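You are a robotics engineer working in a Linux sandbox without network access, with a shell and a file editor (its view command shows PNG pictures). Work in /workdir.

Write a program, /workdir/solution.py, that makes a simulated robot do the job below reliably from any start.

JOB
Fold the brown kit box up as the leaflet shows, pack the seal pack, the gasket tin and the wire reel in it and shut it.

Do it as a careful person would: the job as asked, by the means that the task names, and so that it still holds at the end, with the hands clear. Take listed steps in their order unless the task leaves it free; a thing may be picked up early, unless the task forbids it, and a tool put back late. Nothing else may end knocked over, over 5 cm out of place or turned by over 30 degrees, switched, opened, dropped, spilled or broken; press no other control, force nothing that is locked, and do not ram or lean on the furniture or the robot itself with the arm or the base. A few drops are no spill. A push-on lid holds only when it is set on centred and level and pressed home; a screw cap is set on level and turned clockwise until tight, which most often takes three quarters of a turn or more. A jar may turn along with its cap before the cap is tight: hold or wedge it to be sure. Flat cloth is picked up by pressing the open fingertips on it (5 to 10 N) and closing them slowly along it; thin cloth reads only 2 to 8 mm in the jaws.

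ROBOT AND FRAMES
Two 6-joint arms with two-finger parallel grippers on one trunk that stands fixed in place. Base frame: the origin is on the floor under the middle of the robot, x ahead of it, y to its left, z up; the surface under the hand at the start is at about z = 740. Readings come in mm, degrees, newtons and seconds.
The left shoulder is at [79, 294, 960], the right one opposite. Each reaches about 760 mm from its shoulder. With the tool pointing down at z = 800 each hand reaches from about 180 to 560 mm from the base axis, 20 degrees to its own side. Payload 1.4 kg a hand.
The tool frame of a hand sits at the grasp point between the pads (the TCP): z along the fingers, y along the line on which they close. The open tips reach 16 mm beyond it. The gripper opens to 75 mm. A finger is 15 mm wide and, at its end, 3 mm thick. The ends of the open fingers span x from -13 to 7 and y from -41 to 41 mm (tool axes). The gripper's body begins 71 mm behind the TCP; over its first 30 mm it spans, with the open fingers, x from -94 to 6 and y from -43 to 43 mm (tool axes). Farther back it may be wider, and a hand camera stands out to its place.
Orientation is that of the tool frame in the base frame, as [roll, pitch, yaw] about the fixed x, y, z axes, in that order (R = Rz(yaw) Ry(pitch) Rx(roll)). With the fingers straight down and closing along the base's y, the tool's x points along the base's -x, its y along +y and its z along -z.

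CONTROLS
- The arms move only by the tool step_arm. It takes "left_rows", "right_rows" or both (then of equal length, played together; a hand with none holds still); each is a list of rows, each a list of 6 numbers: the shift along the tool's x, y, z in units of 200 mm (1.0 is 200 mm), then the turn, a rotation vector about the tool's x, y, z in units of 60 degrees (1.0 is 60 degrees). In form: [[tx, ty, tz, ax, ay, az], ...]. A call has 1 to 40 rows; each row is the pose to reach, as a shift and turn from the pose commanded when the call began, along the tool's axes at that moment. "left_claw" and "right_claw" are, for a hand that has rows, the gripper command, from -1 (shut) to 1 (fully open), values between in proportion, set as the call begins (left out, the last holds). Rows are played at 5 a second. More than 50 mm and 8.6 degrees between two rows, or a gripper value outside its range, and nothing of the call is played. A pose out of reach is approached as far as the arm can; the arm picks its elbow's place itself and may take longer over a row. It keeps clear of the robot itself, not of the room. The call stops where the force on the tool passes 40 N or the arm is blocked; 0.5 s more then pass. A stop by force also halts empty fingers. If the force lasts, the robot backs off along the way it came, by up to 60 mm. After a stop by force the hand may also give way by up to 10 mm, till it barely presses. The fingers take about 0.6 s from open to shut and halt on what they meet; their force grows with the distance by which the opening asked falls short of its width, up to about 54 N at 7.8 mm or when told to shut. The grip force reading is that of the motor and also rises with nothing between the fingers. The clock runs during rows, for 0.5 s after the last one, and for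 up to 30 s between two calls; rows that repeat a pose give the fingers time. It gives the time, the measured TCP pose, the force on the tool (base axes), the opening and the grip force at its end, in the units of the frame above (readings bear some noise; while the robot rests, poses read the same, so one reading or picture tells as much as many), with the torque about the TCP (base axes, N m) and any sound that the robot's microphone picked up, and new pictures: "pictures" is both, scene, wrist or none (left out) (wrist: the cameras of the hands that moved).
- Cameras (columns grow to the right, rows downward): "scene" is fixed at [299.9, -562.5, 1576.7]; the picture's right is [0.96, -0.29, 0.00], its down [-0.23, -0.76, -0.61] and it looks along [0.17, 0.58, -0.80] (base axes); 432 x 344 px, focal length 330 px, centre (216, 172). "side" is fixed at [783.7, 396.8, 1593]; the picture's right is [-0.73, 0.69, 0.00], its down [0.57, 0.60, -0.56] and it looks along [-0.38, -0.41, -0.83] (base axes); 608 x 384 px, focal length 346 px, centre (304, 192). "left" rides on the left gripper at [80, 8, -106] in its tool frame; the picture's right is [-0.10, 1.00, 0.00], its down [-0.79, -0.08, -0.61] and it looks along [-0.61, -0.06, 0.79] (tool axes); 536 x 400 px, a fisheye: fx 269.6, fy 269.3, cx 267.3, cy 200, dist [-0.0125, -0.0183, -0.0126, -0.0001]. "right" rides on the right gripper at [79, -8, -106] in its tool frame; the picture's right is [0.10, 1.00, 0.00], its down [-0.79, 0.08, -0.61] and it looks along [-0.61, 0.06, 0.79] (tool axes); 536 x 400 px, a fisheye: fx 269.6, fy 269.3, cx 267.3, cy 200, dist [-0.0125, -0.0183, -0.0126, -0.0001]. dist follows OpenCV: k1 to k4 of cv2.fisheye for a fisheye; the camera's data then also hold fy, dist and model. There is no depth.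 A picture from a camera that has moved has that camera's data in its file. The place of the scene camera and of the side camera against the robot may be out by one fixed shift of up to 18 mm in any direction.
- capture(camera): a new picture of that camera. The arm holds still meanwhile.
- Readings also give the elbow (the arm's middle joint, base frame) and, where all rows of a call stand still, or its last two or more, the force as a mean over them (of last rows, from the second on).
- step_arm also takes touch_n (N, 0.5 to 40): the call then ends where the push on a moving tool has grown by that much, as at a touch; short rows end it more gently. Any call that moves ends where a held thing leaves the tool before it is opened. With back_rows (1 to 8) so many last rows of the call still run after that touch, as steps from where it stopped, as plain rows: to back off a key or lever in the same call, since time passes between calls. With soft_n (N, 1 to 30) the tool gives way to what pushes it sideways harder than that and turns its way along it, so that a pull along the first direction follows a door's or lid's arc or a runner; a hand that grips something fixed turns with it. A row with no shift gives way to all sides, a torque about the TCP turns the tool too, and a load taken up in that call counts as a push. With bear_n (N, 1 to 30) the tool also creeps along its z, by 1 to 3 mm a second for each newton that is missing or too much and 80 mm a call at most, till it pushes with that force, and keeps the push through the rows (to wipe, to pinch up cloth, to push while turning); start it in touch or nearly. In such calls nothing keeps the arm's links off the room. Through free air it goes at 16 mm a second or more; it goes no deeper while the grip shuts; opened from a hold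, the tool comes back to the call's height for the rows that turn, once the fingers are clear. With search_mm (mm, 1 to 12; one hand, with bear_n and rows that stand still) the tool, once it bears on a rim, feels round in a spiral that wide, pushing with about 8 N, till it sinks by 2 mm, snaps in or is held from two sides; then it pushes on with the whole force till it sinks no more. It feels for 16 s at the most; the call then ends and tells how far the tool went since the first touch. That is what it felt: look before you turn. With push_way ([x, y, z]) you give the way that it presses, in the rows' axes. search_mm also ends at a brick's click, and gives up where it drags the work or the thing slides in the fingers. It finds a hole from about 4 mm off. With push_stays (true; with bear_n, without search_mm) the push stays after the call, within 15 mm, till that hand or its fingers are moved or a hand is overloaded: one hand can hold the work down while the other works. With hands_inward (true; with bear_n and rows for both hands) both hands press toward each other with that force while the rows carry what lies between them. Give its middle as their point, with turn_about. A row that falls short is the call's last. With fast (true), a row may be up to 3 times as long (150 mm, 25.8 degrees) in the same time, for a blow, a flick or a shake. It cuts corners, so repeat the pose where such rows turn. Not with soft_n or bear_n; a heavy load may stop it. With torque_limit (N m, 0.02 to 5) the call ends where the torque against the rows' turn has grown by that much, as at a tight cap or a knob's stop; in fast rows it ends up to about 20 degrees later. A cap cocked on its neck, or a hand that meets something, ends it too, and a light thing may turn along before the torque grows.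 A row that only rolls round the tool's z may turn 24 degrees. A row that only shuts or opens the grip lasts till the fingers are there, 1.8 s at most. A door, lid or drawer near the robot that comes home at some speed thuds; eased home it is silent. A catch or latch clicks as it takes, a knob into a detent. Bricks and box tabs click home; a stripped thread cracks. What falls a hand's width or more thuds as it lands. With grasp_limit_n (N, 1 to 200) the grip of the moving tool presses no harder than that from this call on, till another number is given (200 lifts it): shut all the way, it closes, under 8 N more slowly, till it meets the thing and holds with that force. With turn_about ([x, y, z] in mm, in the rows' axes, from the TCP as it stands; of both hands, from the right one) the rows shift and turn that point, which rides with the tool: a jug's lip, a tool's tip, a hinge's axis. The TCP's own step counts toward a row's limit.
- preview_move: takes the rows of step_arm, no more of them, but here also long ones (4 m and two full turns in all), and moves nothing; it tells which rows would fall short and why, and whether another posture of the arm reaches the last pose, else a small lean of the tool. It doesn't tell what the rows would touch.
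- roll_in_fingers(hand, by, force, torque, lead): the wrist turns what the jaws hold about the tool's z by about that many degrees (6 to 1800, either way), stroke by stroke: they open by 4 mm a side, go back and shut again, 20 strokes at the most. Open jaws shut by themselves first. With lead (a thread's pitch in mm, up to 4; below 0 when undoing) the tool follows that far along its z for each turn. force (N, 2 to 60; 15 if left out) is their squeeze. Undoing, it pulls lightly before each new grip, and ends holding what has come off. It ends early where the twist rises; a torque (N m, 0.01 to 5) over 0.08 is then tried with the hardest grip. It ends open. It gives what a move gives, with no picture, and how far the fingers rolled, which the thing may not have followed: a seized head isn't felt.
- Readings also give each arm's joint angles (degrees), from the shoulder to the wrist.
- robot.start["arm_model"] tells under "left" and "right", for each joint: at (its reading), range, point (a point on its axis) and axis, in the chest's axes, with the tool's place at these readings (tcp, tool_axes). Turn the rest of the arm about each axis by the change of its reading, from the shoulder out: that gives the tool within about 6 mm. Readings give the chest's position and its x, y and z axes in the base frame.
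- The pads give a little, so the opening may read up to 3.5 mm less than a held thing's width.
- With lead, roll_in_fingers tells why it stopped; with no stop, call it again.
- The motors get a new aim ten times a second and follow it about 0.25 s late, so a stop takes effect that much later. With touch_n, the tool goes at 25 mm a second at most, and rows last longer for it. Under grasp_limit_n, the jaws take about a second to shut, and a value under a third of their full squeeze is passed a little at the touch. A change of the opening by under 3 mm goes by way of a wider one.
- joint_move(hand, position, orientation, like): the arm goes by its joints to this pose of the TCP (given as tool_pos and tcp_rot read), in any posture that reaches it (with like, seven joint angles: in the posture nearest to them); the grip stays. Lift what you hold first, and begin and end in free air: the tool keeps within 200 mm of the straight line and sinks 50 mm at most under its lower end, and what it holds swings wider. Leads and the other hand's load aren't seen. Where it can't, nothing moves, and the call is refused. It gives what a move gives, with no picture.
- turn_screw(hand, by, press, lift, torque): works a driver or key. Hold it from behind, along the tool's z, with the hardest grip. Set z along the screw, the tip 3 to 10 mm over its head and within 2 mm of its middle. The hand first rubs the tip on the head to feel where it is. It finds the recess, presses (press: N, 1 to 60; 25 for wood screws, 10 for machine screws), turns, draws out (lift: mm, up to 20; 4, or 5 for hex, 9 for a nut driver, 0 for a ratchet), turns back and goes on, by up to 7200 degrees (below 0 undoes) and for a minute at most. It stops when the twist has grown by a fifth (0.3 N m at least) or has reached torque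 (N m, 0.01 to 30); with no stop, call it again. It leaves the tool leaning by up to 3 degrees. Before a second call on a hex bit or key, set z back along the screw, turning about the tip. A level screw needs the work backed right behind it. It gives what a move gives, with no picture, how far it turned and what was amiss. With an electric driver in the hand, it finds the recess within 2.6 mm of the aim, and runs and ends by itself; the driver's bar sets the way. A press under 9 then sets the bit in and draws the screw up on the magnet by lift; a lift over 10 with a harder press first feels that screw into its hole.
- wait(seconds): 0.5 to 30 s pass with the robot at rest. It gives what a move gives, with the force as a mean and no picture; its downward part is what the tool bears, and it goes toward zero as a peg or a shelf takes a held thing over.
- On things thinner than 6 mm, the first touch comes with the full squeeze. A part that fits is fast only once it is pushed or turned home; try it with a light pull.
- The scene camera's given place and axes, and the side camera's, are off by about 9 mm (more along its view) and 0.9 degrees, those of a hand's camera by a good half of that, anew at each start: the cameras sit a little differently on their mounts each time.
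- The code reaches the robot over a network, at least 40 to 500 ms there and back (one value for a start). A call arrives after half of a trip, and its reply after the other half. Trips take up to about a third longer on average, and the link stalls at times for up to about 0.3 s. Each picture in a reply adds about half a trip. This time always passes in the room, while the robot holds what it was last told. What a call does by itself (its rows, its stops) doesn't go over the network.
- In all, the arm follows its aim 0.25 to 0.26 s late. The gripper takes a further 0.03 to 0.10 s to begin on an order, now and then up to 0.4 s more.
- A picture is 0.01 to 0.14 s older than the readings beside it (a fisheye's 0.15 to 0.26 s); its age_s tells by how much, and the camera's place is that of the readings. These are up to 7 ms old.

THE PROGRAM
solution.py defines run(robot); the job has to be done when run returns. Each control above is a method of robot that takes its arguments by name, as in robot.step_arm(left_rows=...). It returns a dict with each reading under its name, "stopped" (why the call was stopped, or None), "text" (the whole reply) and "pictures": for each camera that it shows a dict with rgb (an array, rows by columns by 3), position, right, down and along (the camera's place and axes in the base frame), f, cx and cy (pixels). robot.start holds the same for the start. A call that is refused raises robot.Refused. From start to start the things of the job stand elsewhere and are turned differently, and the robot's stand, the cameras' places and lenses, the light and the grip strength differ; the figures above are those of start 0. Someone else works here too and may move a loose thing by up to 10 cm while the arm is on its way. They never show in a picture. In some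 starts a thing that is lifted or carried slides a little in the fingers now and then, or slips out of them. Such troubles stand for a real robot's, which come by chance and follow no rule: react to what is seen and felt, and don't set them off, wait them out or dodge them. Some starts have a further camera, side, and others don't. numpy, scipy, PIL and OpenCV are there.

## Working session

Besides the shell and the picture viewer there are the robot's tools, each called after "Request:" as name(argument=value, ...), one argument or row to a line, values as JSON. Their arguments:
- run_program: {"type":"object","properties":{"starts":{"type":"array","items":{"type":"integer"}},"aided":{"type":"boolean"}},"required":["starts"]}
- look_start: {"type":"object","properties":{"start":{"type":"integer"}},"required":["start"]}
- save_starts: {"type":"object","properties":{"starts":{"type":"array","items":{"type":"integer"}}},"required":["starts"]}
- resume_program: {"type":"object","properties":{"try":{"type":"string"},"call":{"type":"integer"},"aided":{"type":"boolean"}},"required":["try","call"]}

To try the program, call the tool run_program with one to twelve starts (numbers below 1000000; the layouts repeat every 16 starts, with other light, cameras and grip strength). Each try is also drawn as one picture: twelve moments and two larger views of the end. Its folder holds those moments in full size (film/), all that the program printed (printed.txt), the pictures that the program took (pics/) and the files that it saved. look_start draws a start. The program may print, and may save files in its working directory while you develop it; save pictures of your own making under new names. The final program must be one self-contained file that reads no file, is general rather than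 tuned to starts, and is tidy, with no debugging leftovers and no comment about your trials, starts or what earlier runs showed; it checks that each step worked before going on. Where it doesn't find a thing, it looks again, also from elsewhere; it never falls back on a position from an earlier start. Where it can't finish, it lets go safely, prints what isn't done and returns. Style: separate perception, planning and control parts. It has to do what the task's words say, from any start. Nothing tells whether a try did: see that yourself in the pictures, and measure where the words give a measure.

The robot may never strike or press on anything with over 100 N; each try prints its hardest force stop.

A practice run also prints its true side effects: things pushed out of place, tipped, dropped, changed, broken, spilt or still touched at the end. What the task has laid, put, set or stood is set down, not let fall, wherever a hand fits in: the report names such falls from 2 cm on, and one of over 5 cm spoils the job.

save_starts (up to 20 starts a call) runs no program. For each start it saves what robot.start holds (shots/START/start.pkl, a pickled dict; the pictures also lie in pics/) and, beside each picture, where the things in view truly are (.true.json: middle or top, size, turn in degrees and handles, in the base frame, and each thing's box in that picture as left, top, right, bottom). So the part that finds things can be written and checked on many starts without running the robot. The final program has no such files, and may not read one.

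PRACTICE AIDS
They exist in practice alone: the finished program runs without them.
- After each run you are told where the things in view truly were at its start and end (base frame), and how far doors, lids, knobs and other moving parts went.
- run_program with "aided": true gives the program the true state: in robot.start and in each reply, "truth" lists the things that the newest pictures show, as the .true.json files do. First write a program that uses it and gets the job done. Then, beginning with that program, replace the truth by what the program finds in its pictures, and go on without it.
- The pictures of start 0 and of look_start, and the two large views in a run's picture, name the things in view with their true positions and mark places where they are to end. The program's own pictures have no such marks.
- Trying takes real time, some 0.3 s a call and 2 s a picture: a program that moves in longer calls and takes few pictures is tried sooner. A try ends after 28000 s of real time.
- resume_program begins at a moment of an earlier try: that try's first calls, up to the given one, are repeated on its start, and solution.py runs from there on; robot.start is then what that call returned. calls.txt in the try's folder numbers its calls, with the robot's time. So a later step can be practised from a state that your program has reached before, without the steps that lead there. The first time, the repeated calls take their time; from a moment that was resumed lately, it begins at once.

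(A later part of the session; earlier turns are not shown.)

```bash
cd /workdir && cat src/70_folder.py src/80_job.py
```

```text
# ---------------------------------------------------------------- control: folding

class Folder:
    """The two-handed moves that fold the box. One hand pins it to the table while the other works a crease."""

    RIGHT_PIN = Pin("right", -15, -27, (0.13, 0.43, -1), force=20)

    def __init__(self, arms, scene):
        self.arms, self.scene = arms, scene

    @property
    def box(self):
        return self.scene.box

    def pin(self, pin, start=None, opening=0):
        """Presses the pin down, and brings the other hand to a pose if one is given."""
        frame, goals, openings = self.box.pose, {}, {}
        if start is not None:
            goals, openings = {pin.other: start}, {pin.other: opening}
        self.arms.travel({pin.hand: pin.over(frame, 25), **goals}, {pin.hand: 0, **openings})
        self.arms.follow({pin.hand: [pin.over(frame, 0), pin.pressing(frame)]}, step=10)

    def lifting_off(self, pin):
        """A path that takes the load off a pin where it has come to rest, and then lifts it."""
        contact = pin.over(self.box.pose, 0)
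        contact = contact.shifted((self.arms.tool(pin.hand)(TIP) - contact(TIP)) * (1, 1, 0))
        return [contact, contact.shifted(12 * Z), contact.shifted(45 * Z)]

    def unpin(self, pin):
        self.arms.follow({pin.hand: self.lifting_off(pin)}, step=14)

    @contextmanager
    def pinned(self, pin, start, opening):
        self.pin(pin, start, opening)
        try:
            yield pin.other
        except Mishap:
            self.arms.withdraw(pin.other)
        self.unpin(pin)

    def pinch(self, hand, pose, opening=0):
        self.arms.follow({hand: [pose]}, step=15)
        self.arms.follow({hand: [pose]}, {hand: opening}, hold=4)
        if self.arms.opening(hand) < 0.5 * opening + 1.1:
            raise Mishap("the pinch missed")

    def squeeze(self, left, right, force, hold):
        """Shuts the left jaws on card that gives way. The robot may take that for a slip, and slacken both hands."""
        for _ in range(3):
            with suppress(Slipped):
                return self.arms.follow({"left": [left], "right": [right]}, {"left": 0}, 5, hold, grasp_limit_n=force)

    def release(self, hand, pose, opening=30, distance=50):
        self.arms.follow({hand: [pose]}, {hand: opening}, hold=1)
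        self.arms.follow({hand: [backed_off(pose, distance)]})

    def drag(self, goal):
        """Slides the box over the table under two fingertips."""
        pins, start = drag_pins(self.box), self.box.pose
        self.arms.travel({pin.hand: pin.over(start, 25) for pin in pins}, dict.fromkeys(HANDS, 0))
        self.arms.follow({pin.hand: [pin.over(start, 0), pin.pressing(start)] for pin in pins}, step=10, hold=1)
        aims = {pin: goal(start.inverse()(self.arms.tool(pin.hand)(TIP))) for pin in pins}
        frames = [start.towards(goal, share) for share in np.linspace(0, 1, 2 + int(np.dot(start.gap(goal), (1 / 40, 1 / 8))))]
        paths = {}
        for pin in pins:
            way = goal(pin.place) - start(pin.place)
            friction = 1.9 * way / max(np.linalg.norm(way), 8)
            paths[pin.hand] = [pin.pressing(frame, *(friction @ frame.R)[:2]) for frame in frames]
        for _ in range(4):
            self.arms.follow(paths, step=12, hold=1)
            lags = {pin.hand: (aim - self.arms.tool(pin.hand)(TIP)) * (1, 1, 0) for pin, aim in aims.items()}
            paths = {hand: [Push(path[-1].shifted(lags[hand].clip(-10, 10)), path[-1].force)] for hand, path in paths.items()}
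            if np.abs(list(lags.values())).max() < 3:
                break
        self.scene.update(self.box.changed({"x": goal.p[0], "y": goal.p[1], "yaw": 0}))
        self.arms.follow({pin.hand: self.lifting_off(pin) for pin in pins}, step=14)

    def lift_lid(self, attempt):
        """Creases the lid, so that the flap stays off the table."""
        box, arms, push = self.box, self.arms, 7 + attempt % 3
        pin = Pin("left", 0, -10, (0.08, -0.33, -1), Y)
        with self.pinned(pin, astride(box, -333, 20, 10, -38), 75) as hand:
            arms.follow({hand: [astride(box, -330, 0, 10, -38), astride(box, -329, 0, 10, -38, (0, -3))]}, step=6, hold=1)
            arms.follow({hand: [astride(box, -324, 0, 10, -38, (push, -3))], pin.hand: [pin.pressing(box.pose, 0, -0.4 * push)]},
                        step=8, hold=1)
            arms.follow({hand: [lid_lift(box, 3, push)]}, step=5)
            for angles in ((8,), (14, 20), (28, 36, 40)):
                path = [lid_lift(box, angle, np.interp(angle, (28, 36, 40), (push, 5, 4.5))) for angle in angles]
                arms.follow({hand: path}, step=10)
                if arms.tool(hand).gap(path[-1])[0] > 30:
                    raise Mishap("the finger slipped off the flap")
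            arms.follow({hand: [lid_lift(box, 30, 3), astride(box, -345, 70, 30, -38)], pin.hand: [pin.pressing(box.pose)]}, step=25)

    def crease_sides(self, attempt):
        """Takes the lid as a lever and rolls the blank against each side in turn, so that these stay off the table."""
        box, arms, hand = self.box, self.arms, "right"
        pin, way = Pin("left", 0, 5, (0.08, -0.45, -1), Y), way_to_handle(box)
        self.pin(pin, way[0], 75)
        arms.follow({hand: way[1:]}, step=20)
        self.pinch(hand, way[-1], 1.5)
        arms.follow({hand: [lid_handle(box, angle, 3, 1) for angle in (65, 75, 90)]}, step=25)
        self.unpin(pin)
        for s, lean, top in ((FAR, 14, 48), (NEAR, 38, np.interp(box["x"], (390, 405), (42, 48)))):
            if is_creased(box, s):
                continue
            pin = Pin("left", s * 110, 15, (0.1, -0.55, -1), Y)
            self.pin(pin)
            arms.follow({hand: [lid_lever(box, s, angle, lean, 2.5) for angle in np.linspace(8, top, 6)]}, step=15)
            arms.wait(4)
            arms.follow({hand: [lid_lever(box, s, 36, lean), lid_lever(box, s, 24, lean, -1)]})
            self.unpin(pin)
            arms.follow({hand: [lid_lever(box, s, 12, lean + 12 * s), lid_lever(box, s, 0, lean + 24 * s)]})
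        pin = Pin("left", 0, 20, (0.08, -0.5, -1), Y, 14)
        self.pin(pin)
        arms.follow({hand: [lid_handle(box, angle, bend=max(0, 50 - angle)) for angle in (75, 60, 45, 30, 15, 5, -2)]})
        arms.wait(2)
        self.release(hand, lid_handle(box, 12, bend=30), 40)
        self.unpin(pin)

    def raise_side(self, s, attempt):
        box, arms, sweep = self.box, self.arms, SideSweep(self.box, s)
        pin = Pin("right", -55 if s == FAR else 20, -22, (0.1, 0.72, -1), force=20)
        with self.pinned(pin, sweep.outside(142, 27, 45), sweep.OPENING) as hand:
            arms.follow({hand: [sweep.outside(142, 27, 5)]}, step=10, hold=1)
            arms.follow({hand: [sweep.lifting(22)], pin.hand: [pin.pressing(box.pose, 2 * s)]}, step=8)
            arms.follow({hand: [sweep.lifting(angle) for angle in (30, 40, 52, 65, 78, 90)]}, step=8)
            arms.steer(hand, [sweep.folding(angle) for angle in (95, 105, 115, 125, 135, 142, 148)], vec(4, 0, 0), 8)
            arms.wait(30)
            arms.follow({hand: [sweep.folding(angle, 4)[0] for angle in (130, 110)] +
                               [sweep.outside(100, 35, 45), sweep.outside(100, 55, 80)]}, step=20)

    def fold_ear(self, s, t, attempt):
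        box, arms = self.box, self.arms
        pin = Pin("right" if t == FRONT else "left", 0, -t * 102, (0.1, t * 0.5, -1), force=14)
        now, top = max(box[ear(s, t)], 0 if s == FAR else 14), 150 if t == FRONT else 157
        with self.pinned(pin, ear_grip(box, s, t, now).shifted(45 * Z), 45 if now < 45 else 30) as hand:
            self.pinch(hand, ear_grip(box, s, t, now))
            arms.follow({hand: [ear_grip(box, s, t, angle) for angle in np.linspace(now, top, 8)[1:]]}, step=13)
            arms.wait(5 if t == FRONT else 8)
            arms.follow({hand: [ear_grip(box, s, t, angle) for angle in (120, 100, 88)]}, step=20)
            self.release(hand, ear_grip(box, s, t, 88))

    def crease_front(self, attempt):
        """Tips the box against its pinned front wall, so that this stays off the table."""
        box, arms = self.box, self.arms
        with self.pinned(Pin("left", 0, 110, (0.08, -0.6, -1)), tipping_grip(box, 0).shifted(45 * Z), 40) as hand:
            self.pinch(hand, tipping_grip(box, 0), 1.5)
            arms.follow({hand: [tipping_grip(box, angle, 1.5) for angle in (5, 12, 20, 28, 35, 42)]}, step=12)
            arms.wait(4)
            arms.follow({hand: [tipping_grip(box, 24), tipping_grip(box, 12), tipping_grip(box, 0, -2)]}, step=15)
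            self.release(hand, tipping_grip(box, 0), 40)

    def raise_front(self, attempt):
        box, arms = self.box, self.arms
        with self.pinned(self.RIGHT_PIN, astride(box, 200, 40, -30, 25), 50) as hand:
            arms.follow({hand: [astride(box, 198, 3, -35, 25)]}, step=6, hold=1)
            arms.follow({hand: [astride(box, 172, 3, -40, 25, (-1, 0))] +
                               [front_lift(box, *stop) for stop in ((20, 1.5), (45, 1.5), (70, 1.8), (88, 2))]}, step=12)
            arms.steer(hand, [front_fold(box, angle) for angle in (110, 130, 150, 170, 190)], vec(3.5, 0, 0), 7)
            arms.wait(4)
            arms.follow({hand: [front_fold(box, angle)[0] for angle in (160, 130, 100)] +
                               [astride(box, 135, 100, -20, 25), astride(box, 150, 130, -20, 25)]}, step=20)

    def lock_front(self, attempt):
        """Rolls the inner wall in and holds it to the front wall, while the other hand presses its tabs home."""
        box, arms, strokes, clamped = self.box, self.arms, wall_roll(self.box), False
        opening, path = strokes[0]
        with self.pinned(self.RIGHT_PIN, path[0], opening) as hand:
            for opening, path in strokes:
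                arms.follow({hand: path}, {hand: opening}, step=8, hold=1)
            self.free_ears(path[-1])
            self.clamp_front()
            clamped = True
        if clamped:
            self.press_tabs(14 - 2 * (attempt % 2))
            arms.follow({hand: [on_front(box, 78, 17)], "right": []}, {hand: 70}, hold=2, grasp_limit_n=200)
            arms.follow({hand: [on_front(box, 78, 80)]})

    def free_ears(self, goal):
        """While the inner wall rests on an ear, the left hand pumps it up and down, which lets the ear slide out."""
        for rounds_left in range(7, -1, -1):
            here = self.arms.tool("left")
            if here(TIP)[2] < TABLE_Z + 35:
                return
            if not rounds_left:
                raise Mishap("an ear holds the inner wall up")
            self.arms.follow({"left": [Push(here.shifted(7 * Z), -2.5 * Z), Push(here.shifted(-4 * Z), -5 * Z)] * 4}, step=6)
            self.arms.follow({"left": [goal]}, step=8, hold=2)

    def clamp_front(self):
        """Squeezes the inner wall against the front wall, taking a new hold if it sticks."""
        box, arms, pin = self.box, self.arms, self.RIGHT_PIN.pressing(self.box.pose)
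        for _ in range(3):
            self.squeeze(on_front(box, 78, 17, force=(0, -4)), pin, 20, 7)
            self.squeeze(on_front(box, 78, 17, force=(0, -1.5)), pin, 200, 3)
            if arms.opening("left") <= 11:
                return self.squeeze(on_front(box, 78, 17), pin, 8, 3)
            arms.follow({"left": [on_front(box, 78, 15, force=(0, -2))]}, {"left": arms.opening("left") + 12}, hold=3)
        raise Mishap("the inner wall does not lie against the front wall")

    def press_tabs(self, hardest):
        """Presses on the wall top. Tabs that sit beside their slots are let back, and then slid across under the press."""
        box, arms = self.box, self.arms
        way_in = [over_front(box, 10, 72, tilt=52), over_front(box, 55, 74), over_front(box, 88, 70), over_front(box, 88, 60)]
        grip = partial(on_front, box, 78, 19)
        arms.follow({"right": way_in}, step=20)
        for press, slide in ((8, 5), (12, 10), (14, 15), (14, 20)) + ((7, 0), (12, 10), (14, 17), (14, 26)) * 3:
            if self.tabs_home():
                break
            pressing = over_front(box, 88, 57, min(press, hardest))
            if slide:
                arms.follow({"right": [pressing], "left": [grip(force=(0, -slide))]}, step=10, hold=3)
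            else:
                arms.follow({"right": way_in[-1:], "left": [grip()]}, step=10, hold=1)
                arms.follow({"left": [grip()]}, {"left": 14}, hold=3, grasp_limit_n=200)
                arms.follow({"right": [pressing]}, step=10, hold=1)
                self.squeeze(grip(), pressing, 14, 8)
        arms.follow({"right": way_in[::-1], "left": [grip()]}, step=20)

    def tabs_home(self):
        return self.arms.clicks >= 2

    def raise_back(self, attempt):
        box, arms = self.box, self.arms
        grip = flap_grip(box, box["back wall"], box["lid"] + 3, box["flap"] + 8, -20)
        with self.pinned(left_pin(box, self.scene.places), backed_off(grip, 45), 40) as hand:
            self.pinch(hand, grip, 1.5)
            arms.follow({hand: [flap_grip(box, wall, 14, flap, -20) for wall, flap in
                                ((15, 20), (30, 10), (45, 5), (60, 0), (75, 0), (90, -8))]}, step=20)
            arms.wait(4)
            arms.follow({hand: [flap_grip(box, wall, 14, 0, -20) for wall in (70, 55, 45)]}, step=20)
            self.release(hand, flap_grip(box, 45, 14, 0, -20), 40, 60)

    def fold_wing(self, s, attempt):
        """Pinches a wing and folds it as far over as the hand can turn."""
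        box, arms = self.box, self.arms
        flipped = s == FAR and box[wing(s)] > 60
        now, top = max(box[wing(s)], 0 if s == FAR else 30), 145 if s == FAR and not flipped else 158
        grip = partial(wing_grip, box, s, flipped=flipped)
        entry = wing_entry(box, s, now, flipped)
        with self.pinned(left_pin(box, self.scene.places), backed_off(entry, 70), 45 if now < 60 else 36) as hand:
            arms.follow({hand: [entry]}, step=15)
            arms.follow({hand: [entry]}, {hand: 16}, hold=1)
            self.pinch(hand, grip(now))
            arms.follow({hand: [grip(angle) for angle in np.linspace(now, top, 8)[1:]]}, step=13)
            arms.wait(8)
            arms.follow({hand: [grip(angle) for angle in (125, 108, 94)]}, step=20)
            self.release(hand, grip(92), 30, 70)

    def fold_flap(self, attempt):
        """Folds the flap only so far that it will press against the front wall and hold the lid shut."""
        box, arms = self.box, self.arms
        wall, lid = box["back wall"], box["lid"]
        grip = flap_grip(box, wall, lid, box["flap"], -44)
        with self.pinned(left_pin(box, self.scene.places), backed_off(grip, 50), 45) as hand:
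            self.pinch(hand, grip)
            stops = ((wall, lid, max(25, box["flap"])), (10, 16, 55), (8, 14, 80), (8, 14, 115), (8, 14, 85), (10, 18, 60))
            arms.follow({hand: [flap_grip(box, *stop, -44) for stop in stops]}, step=20)
            self.release(hand, flap_grip(box, 10, 18, 60, -44))

    def shut(self, attempt):
        """The right hand stands the back wall up and lowers the lid; the left backs the box, then guides the flap in."""
        box, arms = self.box, self.arms
        backstop = Pin("left", 0, 87, (0.08, -0.55, -1), force=14, floor=0)
        arms.travel({"left": backstop.over(box.pose, 25).shifted(box.pose.R @ (12 * Y)),
                     "right": way_under_lid(box)[0]}, dict.fromkeys(HANDS, 0))
        arms.follow({"left": [backstop.over(box.pose, 8), backstop.over(box.pose, 0), backstop.pressing(box.pose)]}, step=6)
        self.stand_back_wall()
        self.lower_lid()
        origin = self.on_lid()[1] - 4
        arms.follow({"left": [backstop.over(box.pose, 0), backstop.over(box.pose, 10).shifted(box.pose.R @ (20 * Y)),
                              flap_guide(box, 125)]}, step=25, hold=1)
        self.tuck_flap(origin)

    def stand_back_wall(self):
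        """A finger lifts the lid close to its crease, so that the back wall follows. Then the other one takes the wall over."""
        box, arms, hand = self.box, self.arms, "right"
        arms.follow({hand: way_under_lid(box)[1:]}, step=18)
        arms.follow({hand: [under_lid(box, -147, 32, (1, 0)), under_lid(box, -134, 52, (1.5, 1.2))]}, step=8)
        for opening, v, z, force in ((26, -120, 53, (1.7, 1)), (50, -101, 53, (2, 0.5)), (50, -72, 54, (4.5, -1)),
                                     (61, -70, 61, (4.5, -1.5)), (LID_OPENING, -68, 68, (4.5, -1.5))):
            arms.follow({hand: [under_lid(box, v, z, force)]}, {hand: opening}, step=8)
        _, v, z = box.pose.inverse()(arms.tool(hand)(jaw(-LID_OPENING / 2)))
        if v < -92 or z > 44:
            arms.wait(4)
            raise Mishap("the finger does not hold the back wall upright")

    def on_lid(self):
        """Where the upper fingertip of the right hand is in the box frame."""
        return self.box.pose.inverse()(self.arms.tool("right")(jaw(LID_OPENING / 2)))

    def lower_lid(self):
        """Lowers the lid until the wings are inside, and lets the creases set."""
        box, arms = self.box, self.arms
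        arms.follow({"right": [lid_press(box, slope, (4, -press)) for slope, press in ((48, 1.5), (36, 2.5), (24, 3))]}, step=8, hold=2)
        if self.on_lid()[2] > 86:
            raise Mishap("the lid does not come down")
        arms.wait(5)
        arms.follow({"right": [lid_press(box, 23, (1, -2))]}, step=8, hold=1)

    def tuck_flap(self, origin):
        """The left hand folds the flap and holds it clear of the front wall until the right has pressed the lid down.

        The box slides meanwhile; the right fingertip on the lid tells by how far, counted from its origin.
        """
        box, arms = self.box, self.arms

        def guide(v, force):
            return flap_guide(box, v + np.clip(self.on_lid()[1] - origin, 0, 25), force)

        for v, push in ((80, 2.5), (60, 3)):
            arms.follow({"left": [guide(v, (-push, 0))], "right": [lid_press(box, 22, (push - 0.5, -2.5))]}, step=6)
        for press, push in ((6, 3), (9, 3), (12, 3), (15, 3), (18, 2.4), (21, 1.8)):
            arms.follow({"left": [guide(61, (-push, 2))], "right": [lid_press(box, 14, (2.5, -press))]}, step=5, hold=1)
            if self.on_lid()[2] < 60:
                break
        else:
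            raise Mishap("the flap does not go in")
        arms.follow({"left": [guide(76, (0, 1)).shifted(5 * Z), guide(100, None).shifted(25 * Z)],
                     "right": [lid_press(box, 4, (1, -10))]}, step=12)
        arms.follow({"right": [lid_press(box, 0, (0, -9))]}, step=6, hold=3)
        arms.follow({"right": [lid_press(box, 0, (0, 0), v).shifted(z * Z) for v, z in ((-80, 0), (-86, 30), (-120, 90))]}, step=12)


# ---------------------------------------------------------------- control: the job

class Job:
    """The steps of the job in their order. Each is checked by eye, and tried again if it has not worked."""

    def __init__(self, robot):
        self.arms = Arms(robot)
        self.scene = Scene(self.arms)
        self.folder, self.packer = Folder(self.arms, self.scene), Packer(self.arms, self.scene)

    def steps(self):
        return [("find the blank and the items", self.scene.survey), ("make room", self.make_room),
                ("lay the blank ready", self.lay_ready), ("crease the sides", self.crease_sides),
                ("raise the sides", self.raise_sides), ("fold the ears in", self.fold_ears),
                ("raise the front wall", self.raise_front), ("lock the inner wall", self.lock_front),
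                ("raise the back wall", self.raise_back), ("fold the wings", self.fold_wings),
                ("fold the flap", self.fold_flap), ("pack the items", self.pack),
                ("check the lid", self.check_lid), ("shut the lid", self.shut)]

    def attempt(self, done, move, expected, attempt=0):
        """Makes a move, which should give the expected angles, and looks at the result."""
        try:
            move(attempt)
        except Mishap:
            self.arms.let_go()
        self.scene.inspect(expected, done)

    def improve(self, done, move, expected, tries):
        """Repeats a move until the box is seen to be done, and tells whether it is."""
        for attempt in range(tries):
            if not done(self.scene.box):
                self.recentre()
                self.attempt(done, move, expected, attempt)
        return done(self.scene.box)

    def achieve(self, done, move, expected, tries=3):
        if not self.improve(done, move, expected, tries):
            raise Failed(f"it did not work in {tries} tries")

    def handle(self, item, done, targets, height):
        """Moves an item until it has been set down and is seen to lie well. One that falls may have struck the box."""
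        scene, set_down = self.scene, True
        for rounds_left in range(7, -1, -1):
            standing = is_standing(scene.places[item])
            if not standing and done(scene.places[item]) and (set_down or not rounds_left):
                return
            if not rounds_left:
                raise Failed(f"the {item.name} could not be moved")
            try:
                set_down = False
                if standing:
                    self.packer.topple(item)
                else:
                    self.packer.move(item, targets(), height)
                    set_down = True
            except Mishap:
                scene.inspect(self.attitude())
            scene.locate(item)

    def make_room(self):
        scene = self.scene
        needed = needed_room(scene.box, work_place(scene.table))
        for item in ITEMS:
            def spots():
                found = parking_spots(item, scene.places, scene.table, needed)
                if not found:
                    raise Failed(f"there is no room for the {item.name}")
                return [Pose(spot, turn(Z, yaw) @ scene.places[item].R) for spot in found[:12:4] for yaw in (0, 40, -40, 90, -90)]
            self.handle(item, lambda place: needed.distance(place.p) > radius_of(item) - 4, spots, 35)

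    def drag_to(self, goal):
        """Drags the box until it is seen at its goal, and tells whether it has at least come near."""
        def there(box, leeway=1):
            return np.less(np.abs((box["x"] - goal.p[0], box["y"] - goal.p[1], box["yaw"])), leeway * vec(6, 15, 3)).all()
        for _ in range(3):
            if not there(self.scene.box):
                self.attempt(there, lambda attempt: self.folder.drag(goal), {})
        return there(self.scene.box, 2.5)

    def recentre(self):
        """Drags the box back if it has strayed from where both hands can work on it, as long as it is open and empty."""
        box, x = self.scene.box, work_place(self.scene.table).p[0]
        if box["back wall"] + box["lid"] > 70 or any(is_inside(place, box) for place in self.scene.places.values()):
            return
        x, nearest = (max(x, 418), 403) if min(box[side(NEAR)], box[side(FAR)]) > 60 else (x, min(x - 8, 368))
        if not max(x - 30, nearest) < box["x"] < x + 30 or abs(box["y"] - 15) > 45 or abs(box["yaw"]) > 9:
            self.drag_to(table_pose(x, 15, 0))

    def lay_ready(self):
        if not self.drag_to(work_place(self.scene.table)):
            raise Failed("the blank does not slide to its place")
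        self.scene.calibrate()

    def crease_sides(self):
        self.achieve(lambda box: flap_height(box) > 14, self.folder.lift_lid, {"back wall": 0, "lid": 11, "flap": 2}, 6)
        self.achieve(lambda box: is_creased(box, NEAR) and is_creased(box, FAR), self.folder.crease_sides,
                     {side(NEAR): 22, side(FAR): 22, "lid": 11, "flap": 17, "y": self.scene.box["y"] + 15})

    def raise_sides(self):
        for s in (FAR, NEAR):
            self.achieve(lambda box: box[side(s)] > 75, partial(self.folder.raise_side, s), {side(s): 82})

    def fold_ears(self):
        for t, least, rest in ((FRONT, 72, 85), (BACK, 84, 91)):
            for s in (FAR, NEAR):
                self.achieve(lambda box: box[ear(s, t)] > least, partial(self.folder.fold_ear, s, t), {ear(s, t): rest, side(s): 84})

    def raise_front(self):
        self.achieve(lambda box: box["front wall"] > 4, self.folder.crease_front, {"front wall": 10})
        self.achieve(lambda box: box["front wall"] > 35, self.folder.raise_front, {"front wall": 52, "wall top": 34, "inner wall": 14})

    def lock_front(self):
        scene, folder = self.scene, self.folder
        locked = {"front wall": 90, "wall top": 80, "inner wall": 99, ear(NEAR, FRONT): 90, ear(FAR, FRONT): 90}
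        if not self.improve(lambda box: folder.tabs_home(), folder.lock_front, {**locked, side(NEAR): 89, side(FAR): 89}, 5):
            if scene.box["front wall"] < 83 or scene.box["wall top"] + scene.box["inner wall"] < 155:
                raise Failed("the inner wall does not stay in")
            print("The tabs of the inner wall were not heard to click home.")
        scene.fixed = tuple(locked)
        scene.update(scene.box.changed(locked))

    def raise_back(self):
        self.achieve(lambda box: box["back wall"] + box["lid"] > 40, self.folder.raise_back, {"back wall": 29, "lid": 23, "flap": -2})

    def attitude(self, *others):
        return {name: self.scene.box[name] for name in ("back wall", "lid", *others)}

    def fold_wings(self):
        for s, rest in ((NEAR, 86), (FAR, 80)):
            self.achieve(lambda box: box[wing(s)] > 70, partial(self.folder.fold_wing, s), {wing(s): rest, **self.attitude()})
        self.attempt(None, partial(self.folder.fold_wing, FAR), {wing(FAR): 86, **self.attitude()})
        for s in (FAR, NEAR):
            self.improve(lambda box: box[wing(s)] > 82, partial(self.folder.fold_wing, s), {wing(s): 86, **self.attitude()}, 2)

    def fold_flap(self):
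        self.achieve(lambda box: box["flap"] > 40, self.folder.fold_flap, {"back wall": 6, "lid": 22, "flap": 52})

    def pack(self):
        scene = self.scene
        self.recentre()
        for item in ITEMS:
            def spots():
                yaws = range(0, 360, 20 if is_round(item) else 180)
                return [scene.box.pose @ Pose((*SPOTS[item], CARD), turn(Z, yaw)) for yaw in yaws]
            self.handle(item, lambda place: is_packed(item, place, scene.box), spots, 72)

    def check_lid(self):
        """Folds the wings and the flap again if something has knocked them open."""
        def ready(box):
            return min(box[wing(NEAR)], box[wing(FAR)]) > 65 and box["flap"] > 30
        self.scene.inspect(self.attitude(wing(NEAR), wing(FAR), "flap"), ready)
        if not ready(self.scene.box):
            self.raise_back()
            self.fold_wings()
            self.fold_flap()

    def shut(self):
        self.achieve(lambda box: box["back wall"] + box["lid"] > 166 and box["flap"] > 30, self.folder.shut,
                     {"back wall": 88, "lid": 94, "flap": 85}, 4)


def run(robot):
    job = Job(robot)
    steps = job.steps()
    try:
        while steps:
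            steps[0][1]()
            del steps[0]
    except (Failed, Mishap, robot.Refused) as trouble:
        print(f"Not done: {', '.join(name for name, _ in steps)} ({trouble}).")
        job.arms.let_go()
    with suppress(Mishap, robot.Refused):
        job.arms.travel(dict.fromkeys(HANDS), dict.fromkeys(HANDS, 75))
```

```bash
cd /workdir && cat src/75_packer.py src/55_handling.py
```

```text
# ---------------------------------------------------------------- control: moving the items

class Packer:
    """Picks items up and sets them down."""

    SQUEEZE = 20

    def __init__(self, arms, scene):
        self.arms, self.scene = arms, scene

    def move(self, item, targets, height):
        """Carries an item at this height to one of some places."""
        arms, scene = self.arms, self.scene
        hand = hand_for(scene.places[item])
        handling = Handling(arms.router, scene.table, hand, item)
        grasp = self.approach(item, handling)
        target = handling.setting(targets, grasp, item.width + 12)
        source = scene.places[item] @ grasp
        try:
            arms.follow({hand: [source.shifted(30 * Z), source]}, step=12, hold=2)
            arms.follow({hand: [source]}, {hand: 0}, hold=5, grasp_limit_n=self.SQUEEZE)
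            self.check_hold(hand, item)
            arms.loads[hand] = load_spheres(item, grasp)
            arms.follow({hand: [source.shifted(height * Z)]}, step=15)
            self.check_hold(hand, item)
            arms.travel({hand: (target @ grasp).shifted(height * Z)})
            self.check_hold(hand, item)
            arms.follow({hand: [(target @ grasp).shifted(15 * Z)]}, step=15, hold=1)
            arms.follow({hand: [Push(target @ grasp, -1.5 * Z)]}, step=6, hold=1)
            scene.places[item] = target
        finally:
            self.let_go(hand, item)

    def approach(self, item, handling):
        """Brings the open hand over an item and sees that it is still there. Gives the grasp."""
        arms, scene, hand = self.arms, self.scene, handling.hand
        opening = min(75, item.width + 24)
        for _ in range(3):
            guess = scene.places[item]
            scene.update(but=item)
            grasp = handling.grasp(guess, opening)
            arms.travel({hand: (guess @ grasp).shifted(60 * Z), other_hand(hand): None}, {hand: opening}, hold=2)
            cameras = [scene.eyes.look(hand)]
            place, match = find_item(cameras, item, guess.p[:2], (130, 130))
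            if match < 0.4:
                if EdgeMatcher(cameras, item).confirms(guess):
                    return grasp
                break
            scene.places[item] = place
            if np.less(place.gap(guess), (10, 15)).all():
                return grasp
        raise Mishap("the item is not there")

    def topple(self, item):
        """Tips over an item that has come to stand on edge."""
        arms, scene = self.arms, self.scene
        hand = hand_for(scene.places[item])
        scene.update(but=item)
        start, end = Handling(arms.router, scene.table, hand, item).stroke(scene.places[item])
        scene.update()
        arms.travel({hand: start.shifted(50 * Z), other_hand(hand): None}, {hand: 0})
        arms.follow({hand: [start, end, end.shifted(50 * Z)]}, step=8)

    def check_hold(self, hand, item):
        if self.arms.opening(hand) < item.height - 5:
            raise Mishap("the item is not in the hand")

    def let_go(self, hand, item):
        """Opens the hand and lifts it; an item that it still holds in the air is first lowered until it rests."""
        arms = self.arms
        here = arms.tool(hand)
        if len(arms.loads[hand]) and here(TIP)[2] > TABLE_Z + 15:
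            with suppress(Mishap):
                arms.follow({hand: [here]}, {hand: 0}, hold=5, grasp_limit_n=self.SQUEEZE)
                self.check_hold(hand, item)
                arms.follow({hand: [here.shifted((TABLE_Z + 4 - here(TIP)[2]) * Z)]}, step=5, touch_n=4)
            here = arms.tool(hand)
        arms.loads[hand] = np.zeros((0, 4))
        arms.follow({hand: [here]}, {hand: min(75, max(arms.opening(hand), item.width) + 12)}, hold=3, grasp_limit_n=200)
        arms.follow({hand: [backed_off(here, 25), backed_off(here, 25).shifted(50 * Z)]}, step=15)
        self.scene.update()


# ---------------------------------------------------------------- planning: making room and handling the items

WORK_AREA = np.array([(u, v, 0) for u, v in mirrored([(70, -385), (112, -350), (155, -300), (170, -150), (170, 185),
                                                      (120, 230), (55, 262)])], float)
SPOTS = dict(zip(ITEMS, ((-33, 24), (42, 30), (15, -36))))
PACKING_ROOM = vec(-75, -70), vec(75, 58)  # clear of where the wings and the flap come down


def work_place(table, y=5):
    """Where the blank is folded: well on the table, and clear of the robot's stand and of the leaflet."""
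    farthest = min(table.far_limit(y - 140) - 143, table.far_limit(y + 140) - 143, table.far_limit(y + 45) - 150)
    return table_pose(min(max(425, table.near_limit(y) + 122), farthest), y, 0)


def needed_room(blank, goal):
    """The part of the table that is needed to drag the blank to its goal and to fold it there."""
    outlines = [outline for share in np.linspace(0, 1, 12) for outline in blank_outlines(blank.pose.towards(goal, share))]
    return Region((Region.inside(outlines).distances < 12) | (Region.inside([goal(WORK_AREA)]).distances == 0))


def parking_spots(item, places, table, needed):
    """Bare spots out of the way for an item, the handiest first."""
    spots, here = Region.GRID[::5, ::5].reshape(-1, 3), places[item].p
    room = np.min([table.not_bare.distance(spots), needed.distance(spots)] +
                  [np.linalg.norm(spots - place.p, axis=1) - radius_of(other) - 10 for other, place in places.items()
                   if other != item], 0) - radius_of(item)
    cost = np.linalg.norm(spots - here, axis=1) + 0.7 * np.abs(spots[:, 0] - 400) - 6 * np.minimum(room, 25)
    return [spots[k] for k in np.argsort(cost) if room[k] > 4]


def is_inside(place, box):
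    return bool((np.abs(box.pose.inverse()(place.p)[:2]) < (85, 78)).all())


def is_packed(item, place, box):
    points = (box.pose.inverse() @ place)(outline_of(item))[:, :2]
    return bool(((points > PACKING_ROOM[0]) & (points < PACKING_ROOM[1])).all())


def left_pin(box, places):
    """The left hand pins the base, or else the first item that lies on it."""
    spots = [(*box.pose.inverse()(place.p)[:2], item.height) for item, place in places.items() if is_inside(place, box)]
    u, v, height = spots[0] if spots else (0, 30, 0)
    return Pin("left", u, v, (0.08, -0.45, -1), force=16, floor=CARD + height)


def load_spheres(item, grasp):
    """Spheres in the tool frame that cover a held item."""
    centres = corners_of(item) - 11 * np.sign(corners_of(item)) + item.height / 2 * Z
    return np.column_stack([grasp.inverse()(centres), np.full(4, 13)])


class Handling:
    """Chooses how a hand takes hold of an item and how it sets it down."""

    ROOMY = 8

    def __init__(self, router, table, hand, item):
        self.router, self.table, self.hand, self.item = router, table, hand, item

    def merit(self, pose, opening):
        """The hand's clearance at a pose, less a penalty for not quite reaching it."""
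        kinematics = self.router.kinematics[self.hand]
        joints = kinematics.joints_for(pose)
        centres, radii = self.router.body(self.hand, joints, hand_spheres(opening))
        clutter = np.hypot(self.table.clutter.distance(centres), np.maximum(centres[:, 2] - TABLE_Z - 30, 0)) - radii
        room = min(self.router.room((centres, radii), floor=0), clutter.min(), self.ROOMY)
        return room - np.dot(kinematics.true_pose(joints).gap(pose), (0.5, 1))

    def grasp(self, place, opening):
        """The tool's pose in the frame of the item."""
        options = []
        for lean in (0, 12, -12, 24, -24, 34):
            for yaw in range(0, 360, 20 if is_round(self.item) else 180):
                axes = turn(Z, yaw) @ turn(Y, lean)
                grasp = hand_pose(Pose(), (0, 0, 11), axes @ -Z, axes @ -X, (0, 0, 9))
                options.append((self.merit(place @ grasp, opening) - 0.15 * abs(lean), grasp))
            merit, grasp = max(options, key=lambda option: option[0])
            if merit > self.ROOMY - 0.15 * abs(lean) - 2:
                break
        return grasp

    def setting(self, targets, grasp, opening):
        """The first of some places for the item at which the hand has room, or else the best."""
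        options = []
        for target in targets:
            options.append((self.merit(target @ grasp, opening), target))
            if options[-1][0] > self.ROOMY - 1:
                break
        return max(options, key=lambda option: option[0])[1]

    def stroke(self, place):
        """Two poses between which shut fingers tip over an item that stands on edge, rather away from the table's edge."""
        middle, options = place(self.item.height / 2 * Z), []
        top = middle + (middle[2] - TABLE_Z - 10) * Z
        for way in (place.R[:, 2], -place.R[:, 2]):
            for axes in (turn(Z, yaw) @ turn(Y, lean) for lean in (0, 20, -20) for yaw in range(0, 360, 45)):
                poses = [hand_pose(Pose(), top + distance * way, axes @ -Z, axes @ -X) for distance in (-26, 32)]
                options.append((min(self.merit(pose, 0) for pose in poses) + way[0] + 20 * axes[2, 2], poses))
        return max(options, key=lambda option: option[0])[1]
```

```bash
cd /workdir && cat src/38_items.py src/39_tumbled.py src/40_plan.py
```

```text
def greenness(warm, red):
    return ramp(np.minimum(-red, warm - red + 0.05), 0.04, 0.12)


def redness(warm, red):
    return ramp(red, 0.15, 0.3) * ramp(1.45 * red - warm, -0.05, 0.05)


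def blueness(warm, red):
    return ramp(-warm, 0.08, 0.25)


Item = namedtuple("Item", "name length width height hue")
ITEMS = (Item("seal pack", 62, 40, 20, blueness), Item("gasket tin", 48, 48, 19, greenness),
         Item("wire reel", 44, 44, 19, redness))


def is_round(item):
    return item.length == item.width


def radius_of(item):
    return item.width / 2 if is_round(item) else math.hypot(item.length, item.width) / 2


def corners_of(item):
    return np.array([(1, 1, 0), (-1, 1, 0), (-1, -1, 0), (1, -1, 0)]) * vec(item.length, item.width, 0) / 2


def outline_of(item):
    if is_round(item):
        return np.array([item.width / 2 * turn(Z, angle) @ X for angle in range(0, 360, 20)])
    return corners_of(item)


def item_patterns(item, yaw, cell):
    """Masks of an item's coloured part, of what surrounds that, and of where it bears black print."""
    steps = cell * np.arange(-46 // cell, 46 // cell + 1)
    x, y, _ = np.moveaxis(level_grid(steps, steps, 0) @ turn(Z, yaw), -1, 0)
    if is_round(item):
        outside, ink = np.hypot(x, y) - item.width / 2, 0 * x
    else:
        outside = np.maximum(np.abs(x) - item.length / 2, np.abs(y - 14.5) - 5.5)
        ink = ((np.abs(x) < 26) & (np.abs(y) < 4)) / ((52 * 8) / cell ** 2)
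    part = ramp(-outside, -cell / 2, cell / 2)
    around = (1 - part) * (outside < 9)
    part *= outside > -11
    return part / part.sum(), (around / around.sum()).astype(np.float32), ink.astype(np.float32)


def match_item(camera, item, xs, ys, yaws, floor):
    """The best score and place (x, y, yaw) of an item's top in one picture."""
    cell = xs[1] - xs[0]
    grid = level_grid(xs, ys, floor + item.height)
    clear = camera.from_above(camera.clear, grid)
    hue = camera.from_above(item.hue(*np.moveaxis(camera.tints, -1, 0)), grid) * clear
    logs = np.log(camera.from_above(camera.brightness, grid) + 6)
    ink = ramp(cv2.morphologyEx(logs, cv2.MORPH_BLACKHAT, np.ones((11 // cell | 1,) * 2, np.uint8)), 0, 0.2) * clear * (1 - hue)
    ink -= cv2.GaussianBlur(ramp(camera.from_above(camera.card, grid), -0.5, 0.5), (0, 0), 3 / cell)
    best = (-np.inf,)
    for yaw in [0] if is_round(item) else yaws:
        fills = [cv2.matchTemplate(image, pattern, cv2.TM_CCORR)
                 for image, pattern in zip((hue, np.maximum(hue, 0.3 * (1 - clear)), ink), item_patterns(item, yaw, cell))]
        scores = fills[0] * (0.7 if not is_round(item) else 1) * (1 + 0.6 * fills[2]) - 2 * fills[1]
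        row, column = np.unravel_index(scores.argmax(), scores.shape)
        best = max(best, (scores.max(), xs[row + 46 // cell], ys[column + 46 // cell], yaw))
    return best


def find_item(cameras, item, near=(440, -70), reach=(300, 620), floor=0):
    """The pose of the foot of an item, and how well it matches (0 to 1)."""
    xs, ys = (round(middle) + np.arange(-span - 46, span + 47, 2) for middle, span in zip(near, reach))
    found = [match_item(camera, item, xs, ys, range(0, 360, 10), floor) for camera in cameras]
    camera, (_, x, y, yaw) = max(zip(cameras, found), key=lambda pair: pair[1])
    score, x, y, yaw = match_item(camera, item, x + np.arange(-52, 53), y + np.arange(-52, 53), range(yaw - 10, yaw + 11, 2), floor)
    return table_pose(x, y, yaw).shifted(floor * Z), score


class Region:
    """A part of the table top, given as a mask on a grid."""

    CELL = 2
    XS, YS = np.arange(130, 800, CELL), np.arange(-660, 560, CELL)
    GRID = level_grid(XS, YS, 0)

    def __init__(self, mask):
        self.distances = self.CELL * cv2.distanceTransform((mask == 0).astype(np.uint8), cv2.DIST_L2, 5).clip(0, 1000)

    @classmethod
    def cells(cls, points):
        return np.round((np.asarray(points)[..., :2] - cls.GRID[0, 0, :2]) / cls.CELL).astype(np.int32)

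    @classmethod
    def inside(cls, polygons):
        mask = np.zeros(cls.GRID.shape[:2], np.uint8)
        for polygon in polygons:
            cv2.fillPoly(mask, [cls.cells(polygon)[:, ::-1]], 1)
        return cls(mask)

    def distance(self, points):
        cells = np.clip(self.cells(points), 0, np.subtract(self.distances.shape, 1))
        return self.distances[cells[..., 0], cells[..., 1]]


def blank_outlines(pose):
    return [pose(panel.outline) for panel in PANELS.values()]


def find_line(evidence, xs, spans, least):
    """The first line (x at y = 0, slope) across the table that shows evidence over most of one of the spans; or None."""
    evidence = np.nan_to_num(np.fmax.reduce([np.roll(evidence, shift, 0) for shift in (-1, 0, 1)]), nan=np.inf)
    slopes, lines = np.arange(-0.2, 0.201, 0.01), []
    for low, high in spans:
        columns, middle = np.flatnonzero((Region.YS > low) & (Region.YS < high)), (low + high) / 2
        rows = (xs[:, None, None] + slopes[:, None] * (Region.YS[columns] - middle) - Region.XS[0]) / Region.CELL
        values = np.sort(evidence[np.round(rows).astype(int).clip(0, len(Region.XS) - 1), columns])
        seen = np.isfinite(values).sum(-1, keepdims=True)
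        strengths = np.where(seen > 60, np.take_along_axis(values, seen // 4, -1), 0)[..., 0]
        for first in np.flatnonzero(strengths.max(1) > least)[:1]:
            row, column = np.unravel_index(strengths[first:first + 6].argmax(), strengths.shape)
            lines.append((strengths[first + row, column], xs[first + row] - slopes[column] * middle, slopes[column]))
    if not lines:
        return None
    first = min(lines, key=lambda line: (line[1] - xs[0]) * (xs[1] - xs[0]))
    return max(line for line in lines if abs(line[1] - first[1]) < 35)[1:]


class Table:
    """A top view of the table round the flat blank: its near edge, the foot of the leaflet, and what else is on it."""

    def __init__(self, cameras, blank, places):
        grid = Region.GRID
        open_table = Region.inside(blank_outlines(blank.pose)).distances > 14
        rises, lines, bare = [], [], []
        for camera in cameras:
            logs = np.log(camera.from_above(camera.brightness, grid) + 6)
            shown = cv2.resize(camera.shows(grid[::4, ::4]).astype(np.uint8), logs.shape[::-1], interpolation=cv2.INTER_NEAREST)
            steep = camera.pose.p[2] - TABLE_Z > 0.55 * np.linalg.norm(grid - camera.pose.p, axis=-1)
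            unseen = np.where(cv2.erode(shown, np.ones((9, 9), np.uint8)) & steep & open_table, 0, np.nan)
            rises.append(np.roll(logs, -3, 0) - np.roll(logs, 3, 0) + unseen)
            lines.append(cv2.morphologyEx(logs, cv2.MORPH_BLACKHAT, np.ones((9, 1), np.uint8)) + unseen)
            contrast = cv2.morphologyEx(logs, cv2.MORPH_GRADIENT, np.ones((3, 3), np.uint8))
            tint = np.abs(camera.from_above(camera.tints, grid)).max(-1)
            bare.append(((contrast < 0.07) & (tint < 0.13) & (camera.from_above(camera.clear, grid) > 0.5)) + unseen)
        blank_xs = np.vstack(blank_outlines(blank.pose))[:, 0]
        spans = [(y, y + 220) for y in range(-340, 40, 40)]
        self.edge = find_line(np.fmax.reduce(rises), np.arange(400, 150, -2), [(-550, 400)], 0.1) or (blank["x"] - 130, 0)
        self.foot = find_line(np.fmax.reduce(lines), np.arange(480, 760, 2), spans, 0.06) or (blank_xs.max() + 20, 0)
        bare = np.fmax.reduce(bare)
        within = self.holds(grid, 10)
        by_items = np.any([np.linalg.norm(grid - place.p, axis=-1) < radius_of(item) + 16 for item, place in places.items()], 0)
        speck = np.ones((3, 3), np.uint8)
        self.clutter = Region(cv2.morphologyEx(((bare < 0.5) & within & ~by_items).astype(np.uint8), cv2.MORPH_OPEN, speck))
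        self.not_bare = Region(cv2.morphologyEx((~(((bare > 0.5) | by_items) & within)).astype(np.uint8), cv2.MORPH_OPEN, speck))

    def near_limit(self, y):
        return self.edge[0] + self.edge[1] * y

    def far_limit(self, y):
        return self.foot[0] + self.foot[1] * y

    def holds(self, points, margin=0):
        x, y = points[..., 0], points[..., 1]
        return (x > self.near_limit(y) + margin) & (x < self.far_limit(y) - margin)


LIES = np.eye(3), turn(X, 90), turn(Y, 90)  # flat, on a side or the rim, on an end


def is_standing(place):
    return place.R[2, 2] < 0.5


def free_spots(item, places, table):
    """Spots on the table where an item may have come to rest."""
    spots = Region.GRID[::2, ::2].reshape(-1, 3)
    taken = [np.linalg.norm(spots - place.p, axis=1) < 32 for other, place in places.items() if other != item]
    return spots[table.holds(spots) & (table.clutter.distance(spots) > 8) & ~np.any(taken, 0)]


def item_edges(item):
    """Points on an item's edges about its middle, the edges' directions, and the normals of the faces that meet there."""
    corners, up, samples = outline_of(item), item.height / 2 * Z, []
    for a, b, c in zip(corners, np.roll(corners, -1, 0), np.roll(corners, -2, 0)):
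        face, following = unit(np.cross(b - a, Z)), unit(np.cross(c - b, Z))
        for start, end, other in ((a + up, b + up, Z), (a - up, b - up, -Z), (b - up, b + up, following)):
            points = np.linspace(start, end, 1 + 2 * round(np.linalg.norm(end - start) / 8))[1::2]
            samples += [(point, unit(end - start), face, other) for point in points]
    return np.moveaxis(samples, 1, 0)


class EdgeMatcher:
    """Finds an item by its edges, for one that has tumbled may not show its colours."""

    def __init__(self, cameras, item):
        self.item, self.edges, self.views = item, item_edges(item), []
        for camera in cameras:
            coloured = cv2.dilate(item.hue(*np.moveaxis(camera.tints, -1, 0)) * camera.clear, np.ones((19, 19), np.uint8))
            foreign = cv2.blur(np.maximum(camera.card, 1 - camera.clear) * (1 - coloured), (15, 15))
            self.views.append((camera, foreign, cv2.blur(np.linalg.norm(camera.edges, axis=-1), (81, 81))))

    def support(self, camera, middles, attitude):
        """How well the picture bears out the visible edges. Those that run the same way as most others count less."""
        points, tangents, faces, others = self.edges @ attitude.T
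        points = middles[:, None] + points
        first, second = (((camera.pose.p - points) * normals).sum(-1) > 0 for normals in (faces, others))
        pixels = camera.project(points)
        steps = (camera.project(points + tangents) - pixels) @ (1, 1j)
        ways = np.exp(2j * np.angle(steps))
        agreement = (sample(camera.edges, pixels) @ (1, 1j) / ways).real
        weights = np.abs(steps) * ((first ^ second) + 0.5 * (first & second & ((faces * others).sum(-1) < 0.5)))
        weights *= 1 - 0.6 * np.cos(np.angle((weights * agreement * ways).sum(1, keepdims=True) / ways))
        return (weights * agreement).sum(1) / (weights.sum(1) + 2)

    def scores(self, middles, attitudes):
        total, count = np.zeros((len(attitudes), len(middles))), 0
        for camera, foreign, busy in self.views:
            shown, doubt = camera.shows(middles), camera.from_above(foreign, middles)
            likely = shown & (doubt < 0.8) & (camera.from_above(busy, middles) > 0.05)
            total[:, likely] += [self.support(camera, middles[likely], attitude) for attitude in attitudes] - 0.5 * doubt[likely]
            count += shown
        return total / np.maximum(count, min(1.4, len(self.views)))

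    def confirms(self, place):
        """Whether the item is within a few millimetres of this pose."""
        shifts = [vec(x, y, 0) for x in range(-6, 7) for y in range(-6, 7)]
        return self.scores(place(self.item.height / 2 * Z) + shifts, [place.R]).max() > 0.35

    def find(self, spots):
        """The item's best pose near one of some spots on the table, and how well it matches (0 to 1)."""
        if not len(spots):
            return None, 0
        found = []
        for lie in LIES[:2] if is_round(self.item) else LIES:
            middles, yaws = spots + (self.edges[0] @ lie[2]).max() * Z, range(0, 180, 15)
            for kept, cell in ((12, 1.2), (1, 0.5), (1, 0)):
                scores = self.scores(middles, [turn(Z, yaw) @ lie for yaw in yaws])
                best, yaw = middles[np.argsort(-scores.max(0))[:kept]], yaws[scores.max(1).argmax()]
                middles = np.array([middle + cell * vec(i, j, 0) for middle in best for i in range(-2, 3) for j in range(-2, 3)])
                yaws = range(0, 180, 5) if kept > 1 else range(yaw - 4, yaw + 5, 2)
            found.append((Pose(best[0], turn(Z, yaw) @ lie) @ Pose(-self.item.height / 2 * Z), scores.max()))
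        return max(found, key=lambda option: option[1])


# ---------------------------------------------------------------- planning: free paths

def hand_spheres(opening):
    """Spheres (x, y, z, radius) in the tool frame that cover a hand."""
    spheres = [(x, y, -86, 19) for x in (-79, -44, -9) for y in (-28, 0, 28)]
    spheres += [(-44, 0, z, 31) for z in (-118, -145, -175)]
    spheres += [(x, 0, -122, 9) for x in (0, 20, 40, 60)] + [(83, 0, -117, 20)]
    for sign in (-1, 1):
        spheres += [(x, sign * (opening / 2 + 12), -64, 13) for x in (-84, -64, -44, -24, -4)]
        for height, radius in ((3, 3), (10, 4), (20, 5), (32, 6), (46, 8), (60, 9)):
            for x in np.linspace(6 - radius, min(6 - radius, radius - 0.87 * height), 1 + height // 15):
                spheres.append((x, sign * (opening / 2 + 0.8 * radius), 16 - height, radius))
    return np.array(spheres, float)


def distance_to_block(points, low, high):
    outside = np.maximum(np.maximum(low - points, points - high), 0)
    return np.sqrt((outside * outside).sum(-1))


class Router:
    """Finds joint paths on which the arms keep clear of each other, their stand, the table and what is on it."""

    STAND = (vec(-100, -415, 830), vec(202, 415, 896))
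    MARGIN = 14

    def __init__(self, kinematics):
        self.kinematics = kinematics
        self.blocks = []

    def avoid(self, box, table, places):
        """Keeps the arms off the box, the leaflet and the items at these places."""
        self.blocks = [(box.panels[name].inverse(), panel.outline.min(0) - CARD / 2 * Z, panel.outline.max(0) + CARD / 2 * Z)
                       for name, panel in PANELS.items()]
        for item, place in places.items():
            half = vec(item.length, item.width, 0) / 2
            self.blocks.append((place.inverse(), -half, half + item.height * Z))
        if table is not None:
            leaflet = table_pose(table.foot[0], 0, -math.degrees(math.atan(table.foot[1]))) @ Pose(R=turn(Y, 29))
            self.blocks.append((leaflet.inverse(), vec(0, -450, 0), vec(200, 300, 310)))

    def rest(self, hand):
        """Joints that hold a hand up on its own side."""
        y = 250 if hand == "left" else -250
        return self.kinematics[hand].solve(Pose((370, y, 930), tool_axes((0.25, 0, -1), -X)))[0]

    def body(self, hand, joints, spheres):
        kinematics = self.kinematics[hand]
        read, points, axes = kinematics.chain(joints)
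        true = kinematics.true_pose(joints)
        points = points + true.p - read.p
        wrist = true((-44, 0, -166))
        motor = axes[4] * np.sign(axes[4] @ (points[4] - wrist))
        arm = [wrist + motor * 45, wrist + motor * 68] + [points[3] + (points[2] - points[3]) * k / 7 for k in range(8)]
        return np.vstack([true(spheres[:, :3]), arm]), np.r_[spheres[:, 3], 35, 35, 44, [37] * 7]

    def room(self, body, floor=TABLE_Z + CARD):
        """Clearance of an arm from the floor under it, the stand and the things to avoid."""
        centres, radii = body
        gaps = [centres[:, 2] - floor, distance_to_block(centres, *self.STAND)]
        gaps += [distance_to_block(frame(centres), low, high) for frame, low, high in self.blocks]
        return (np.min(gaps, 0) - radii).min()

    @staticmethod
    def apart(a, b):
        return (np.linalg.norm(a[0][:, None] - b[0], axis=-1) - a[1][:, None] - b[1]).min()

    def raised(self, hand, joints, height):
        """Joints with the tool this much higher, leaning outwards where the wrist needs it."""
        kinematics = self.kinematics[hand]
        tool, _, axes = kinematics.chain(joints)
        for lean in (0, 10, 20, 30):
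            higher, miss = kinematics.solve(Pose(tool.p + height * Z, turn(axes[3], -lean) @ tool.R), joints)
            if miss < 1:
                break
        return higher

    def route(self, hand, start, goal, height, by_rest=False):
        """Joint angles in steps of at most 5 degrees."""
        stops = [start, goal]
        if height:
            tops = [self.kinematics[hand].chain(q)[0].p[2] for q in stops]
            stops[1:1] = [self.raised(hand, q, max(0, min(tops) + height - top)) for q, top in zip(stops, tops)]
        if by_rest:
            stops.insert(len(stops) // 2, self.rest(hand))
        path = [start]
        for a, b in zip(stops, stops[1:]):
            steps = max(math.ceil((np.abs(b - a) * (1.3, 1.3, 1.3, 1, 1, 0.7)).max() / 5), 1)
            path += [a + (b - a) * k / steps for k in range(1, steps + 1)]
        return path

    def plan(self, now, goals, spheres):
        """Equally long joint paths for both arms; an arm without a goal stays."""
        routes = {}
        for hand in HANDS:
            options = [(0, False), (50, False), (110, False), (180, False), (80, True), (180, True)]
            paths = (self.route(hand, now[hand], goals[hand], *o) for o in options) if hand in goals else [[now[hand]]]
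            scored = []
            for path in paths:
                bodies = [self.body(hand, joints, spheres[hand]) for joints in path]
                rooms = [self.room(body) for body in bodies]
                scored.append((min(rooms) - min(self.MARGIN, rooms[0], rooms[-1]), path, bodies))
            best = max(score for score, _, _ in scored)
            routes[hand] = [(path, bodies) for score, path, bodies in scored if score >= min(best, -1)]
        choices = []
        for left, left_bodies in routes["left"]:
            for right, right_bodies in routes["right"]:
                steps, gap = self.interleave(left_bodies, right_bodies)
                plan = {"left": [left[i] for i, _ in steps], "right": [right[j] for _, j in steps]}
                choices.append((min(gap, -1), -len(steps), plan))
                if gap >= -1:
                    break
            if choices[-1][0] >= -1:
                break
        return max(choices, key=lambda choice: choice[:2])[2]

    def interleave(self, left, right):
        """Steps through two paths, one arm waiting for the other where needed, and the clearance that is missing."""
        gaps = np.array([[self.apart(a, b) for b in right] for a in left])
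        gaps -= min(2 * self.MARGIN, gaps[0, 0], gaps[-1, -1])
        cost = np.full((len(left) + 1, len(right) + 1), np.inf)
        cost[0, 0] = 0
        for i in range(len(left)):
            for j in range(len(right)):
                cost[i + 1, j + 1] = 1 + min(gaps[i, j], 0) ** 2 + min(cost[i, j], cost[i, j + 1], cost[i + 1, j])
        steps = [(len(left) - 1, len(right) - 1)]
        while steps[0] != (0, 0):
            i, j = steps[0]
            steps.insert(0, min([(i - 1, j - 1), (i - 1, j), (i, j - 1)], key=lambda s: cost[s[0] + 1, s[1] + 1]))
        return steps, min(gaps[step] for step in steps)
```

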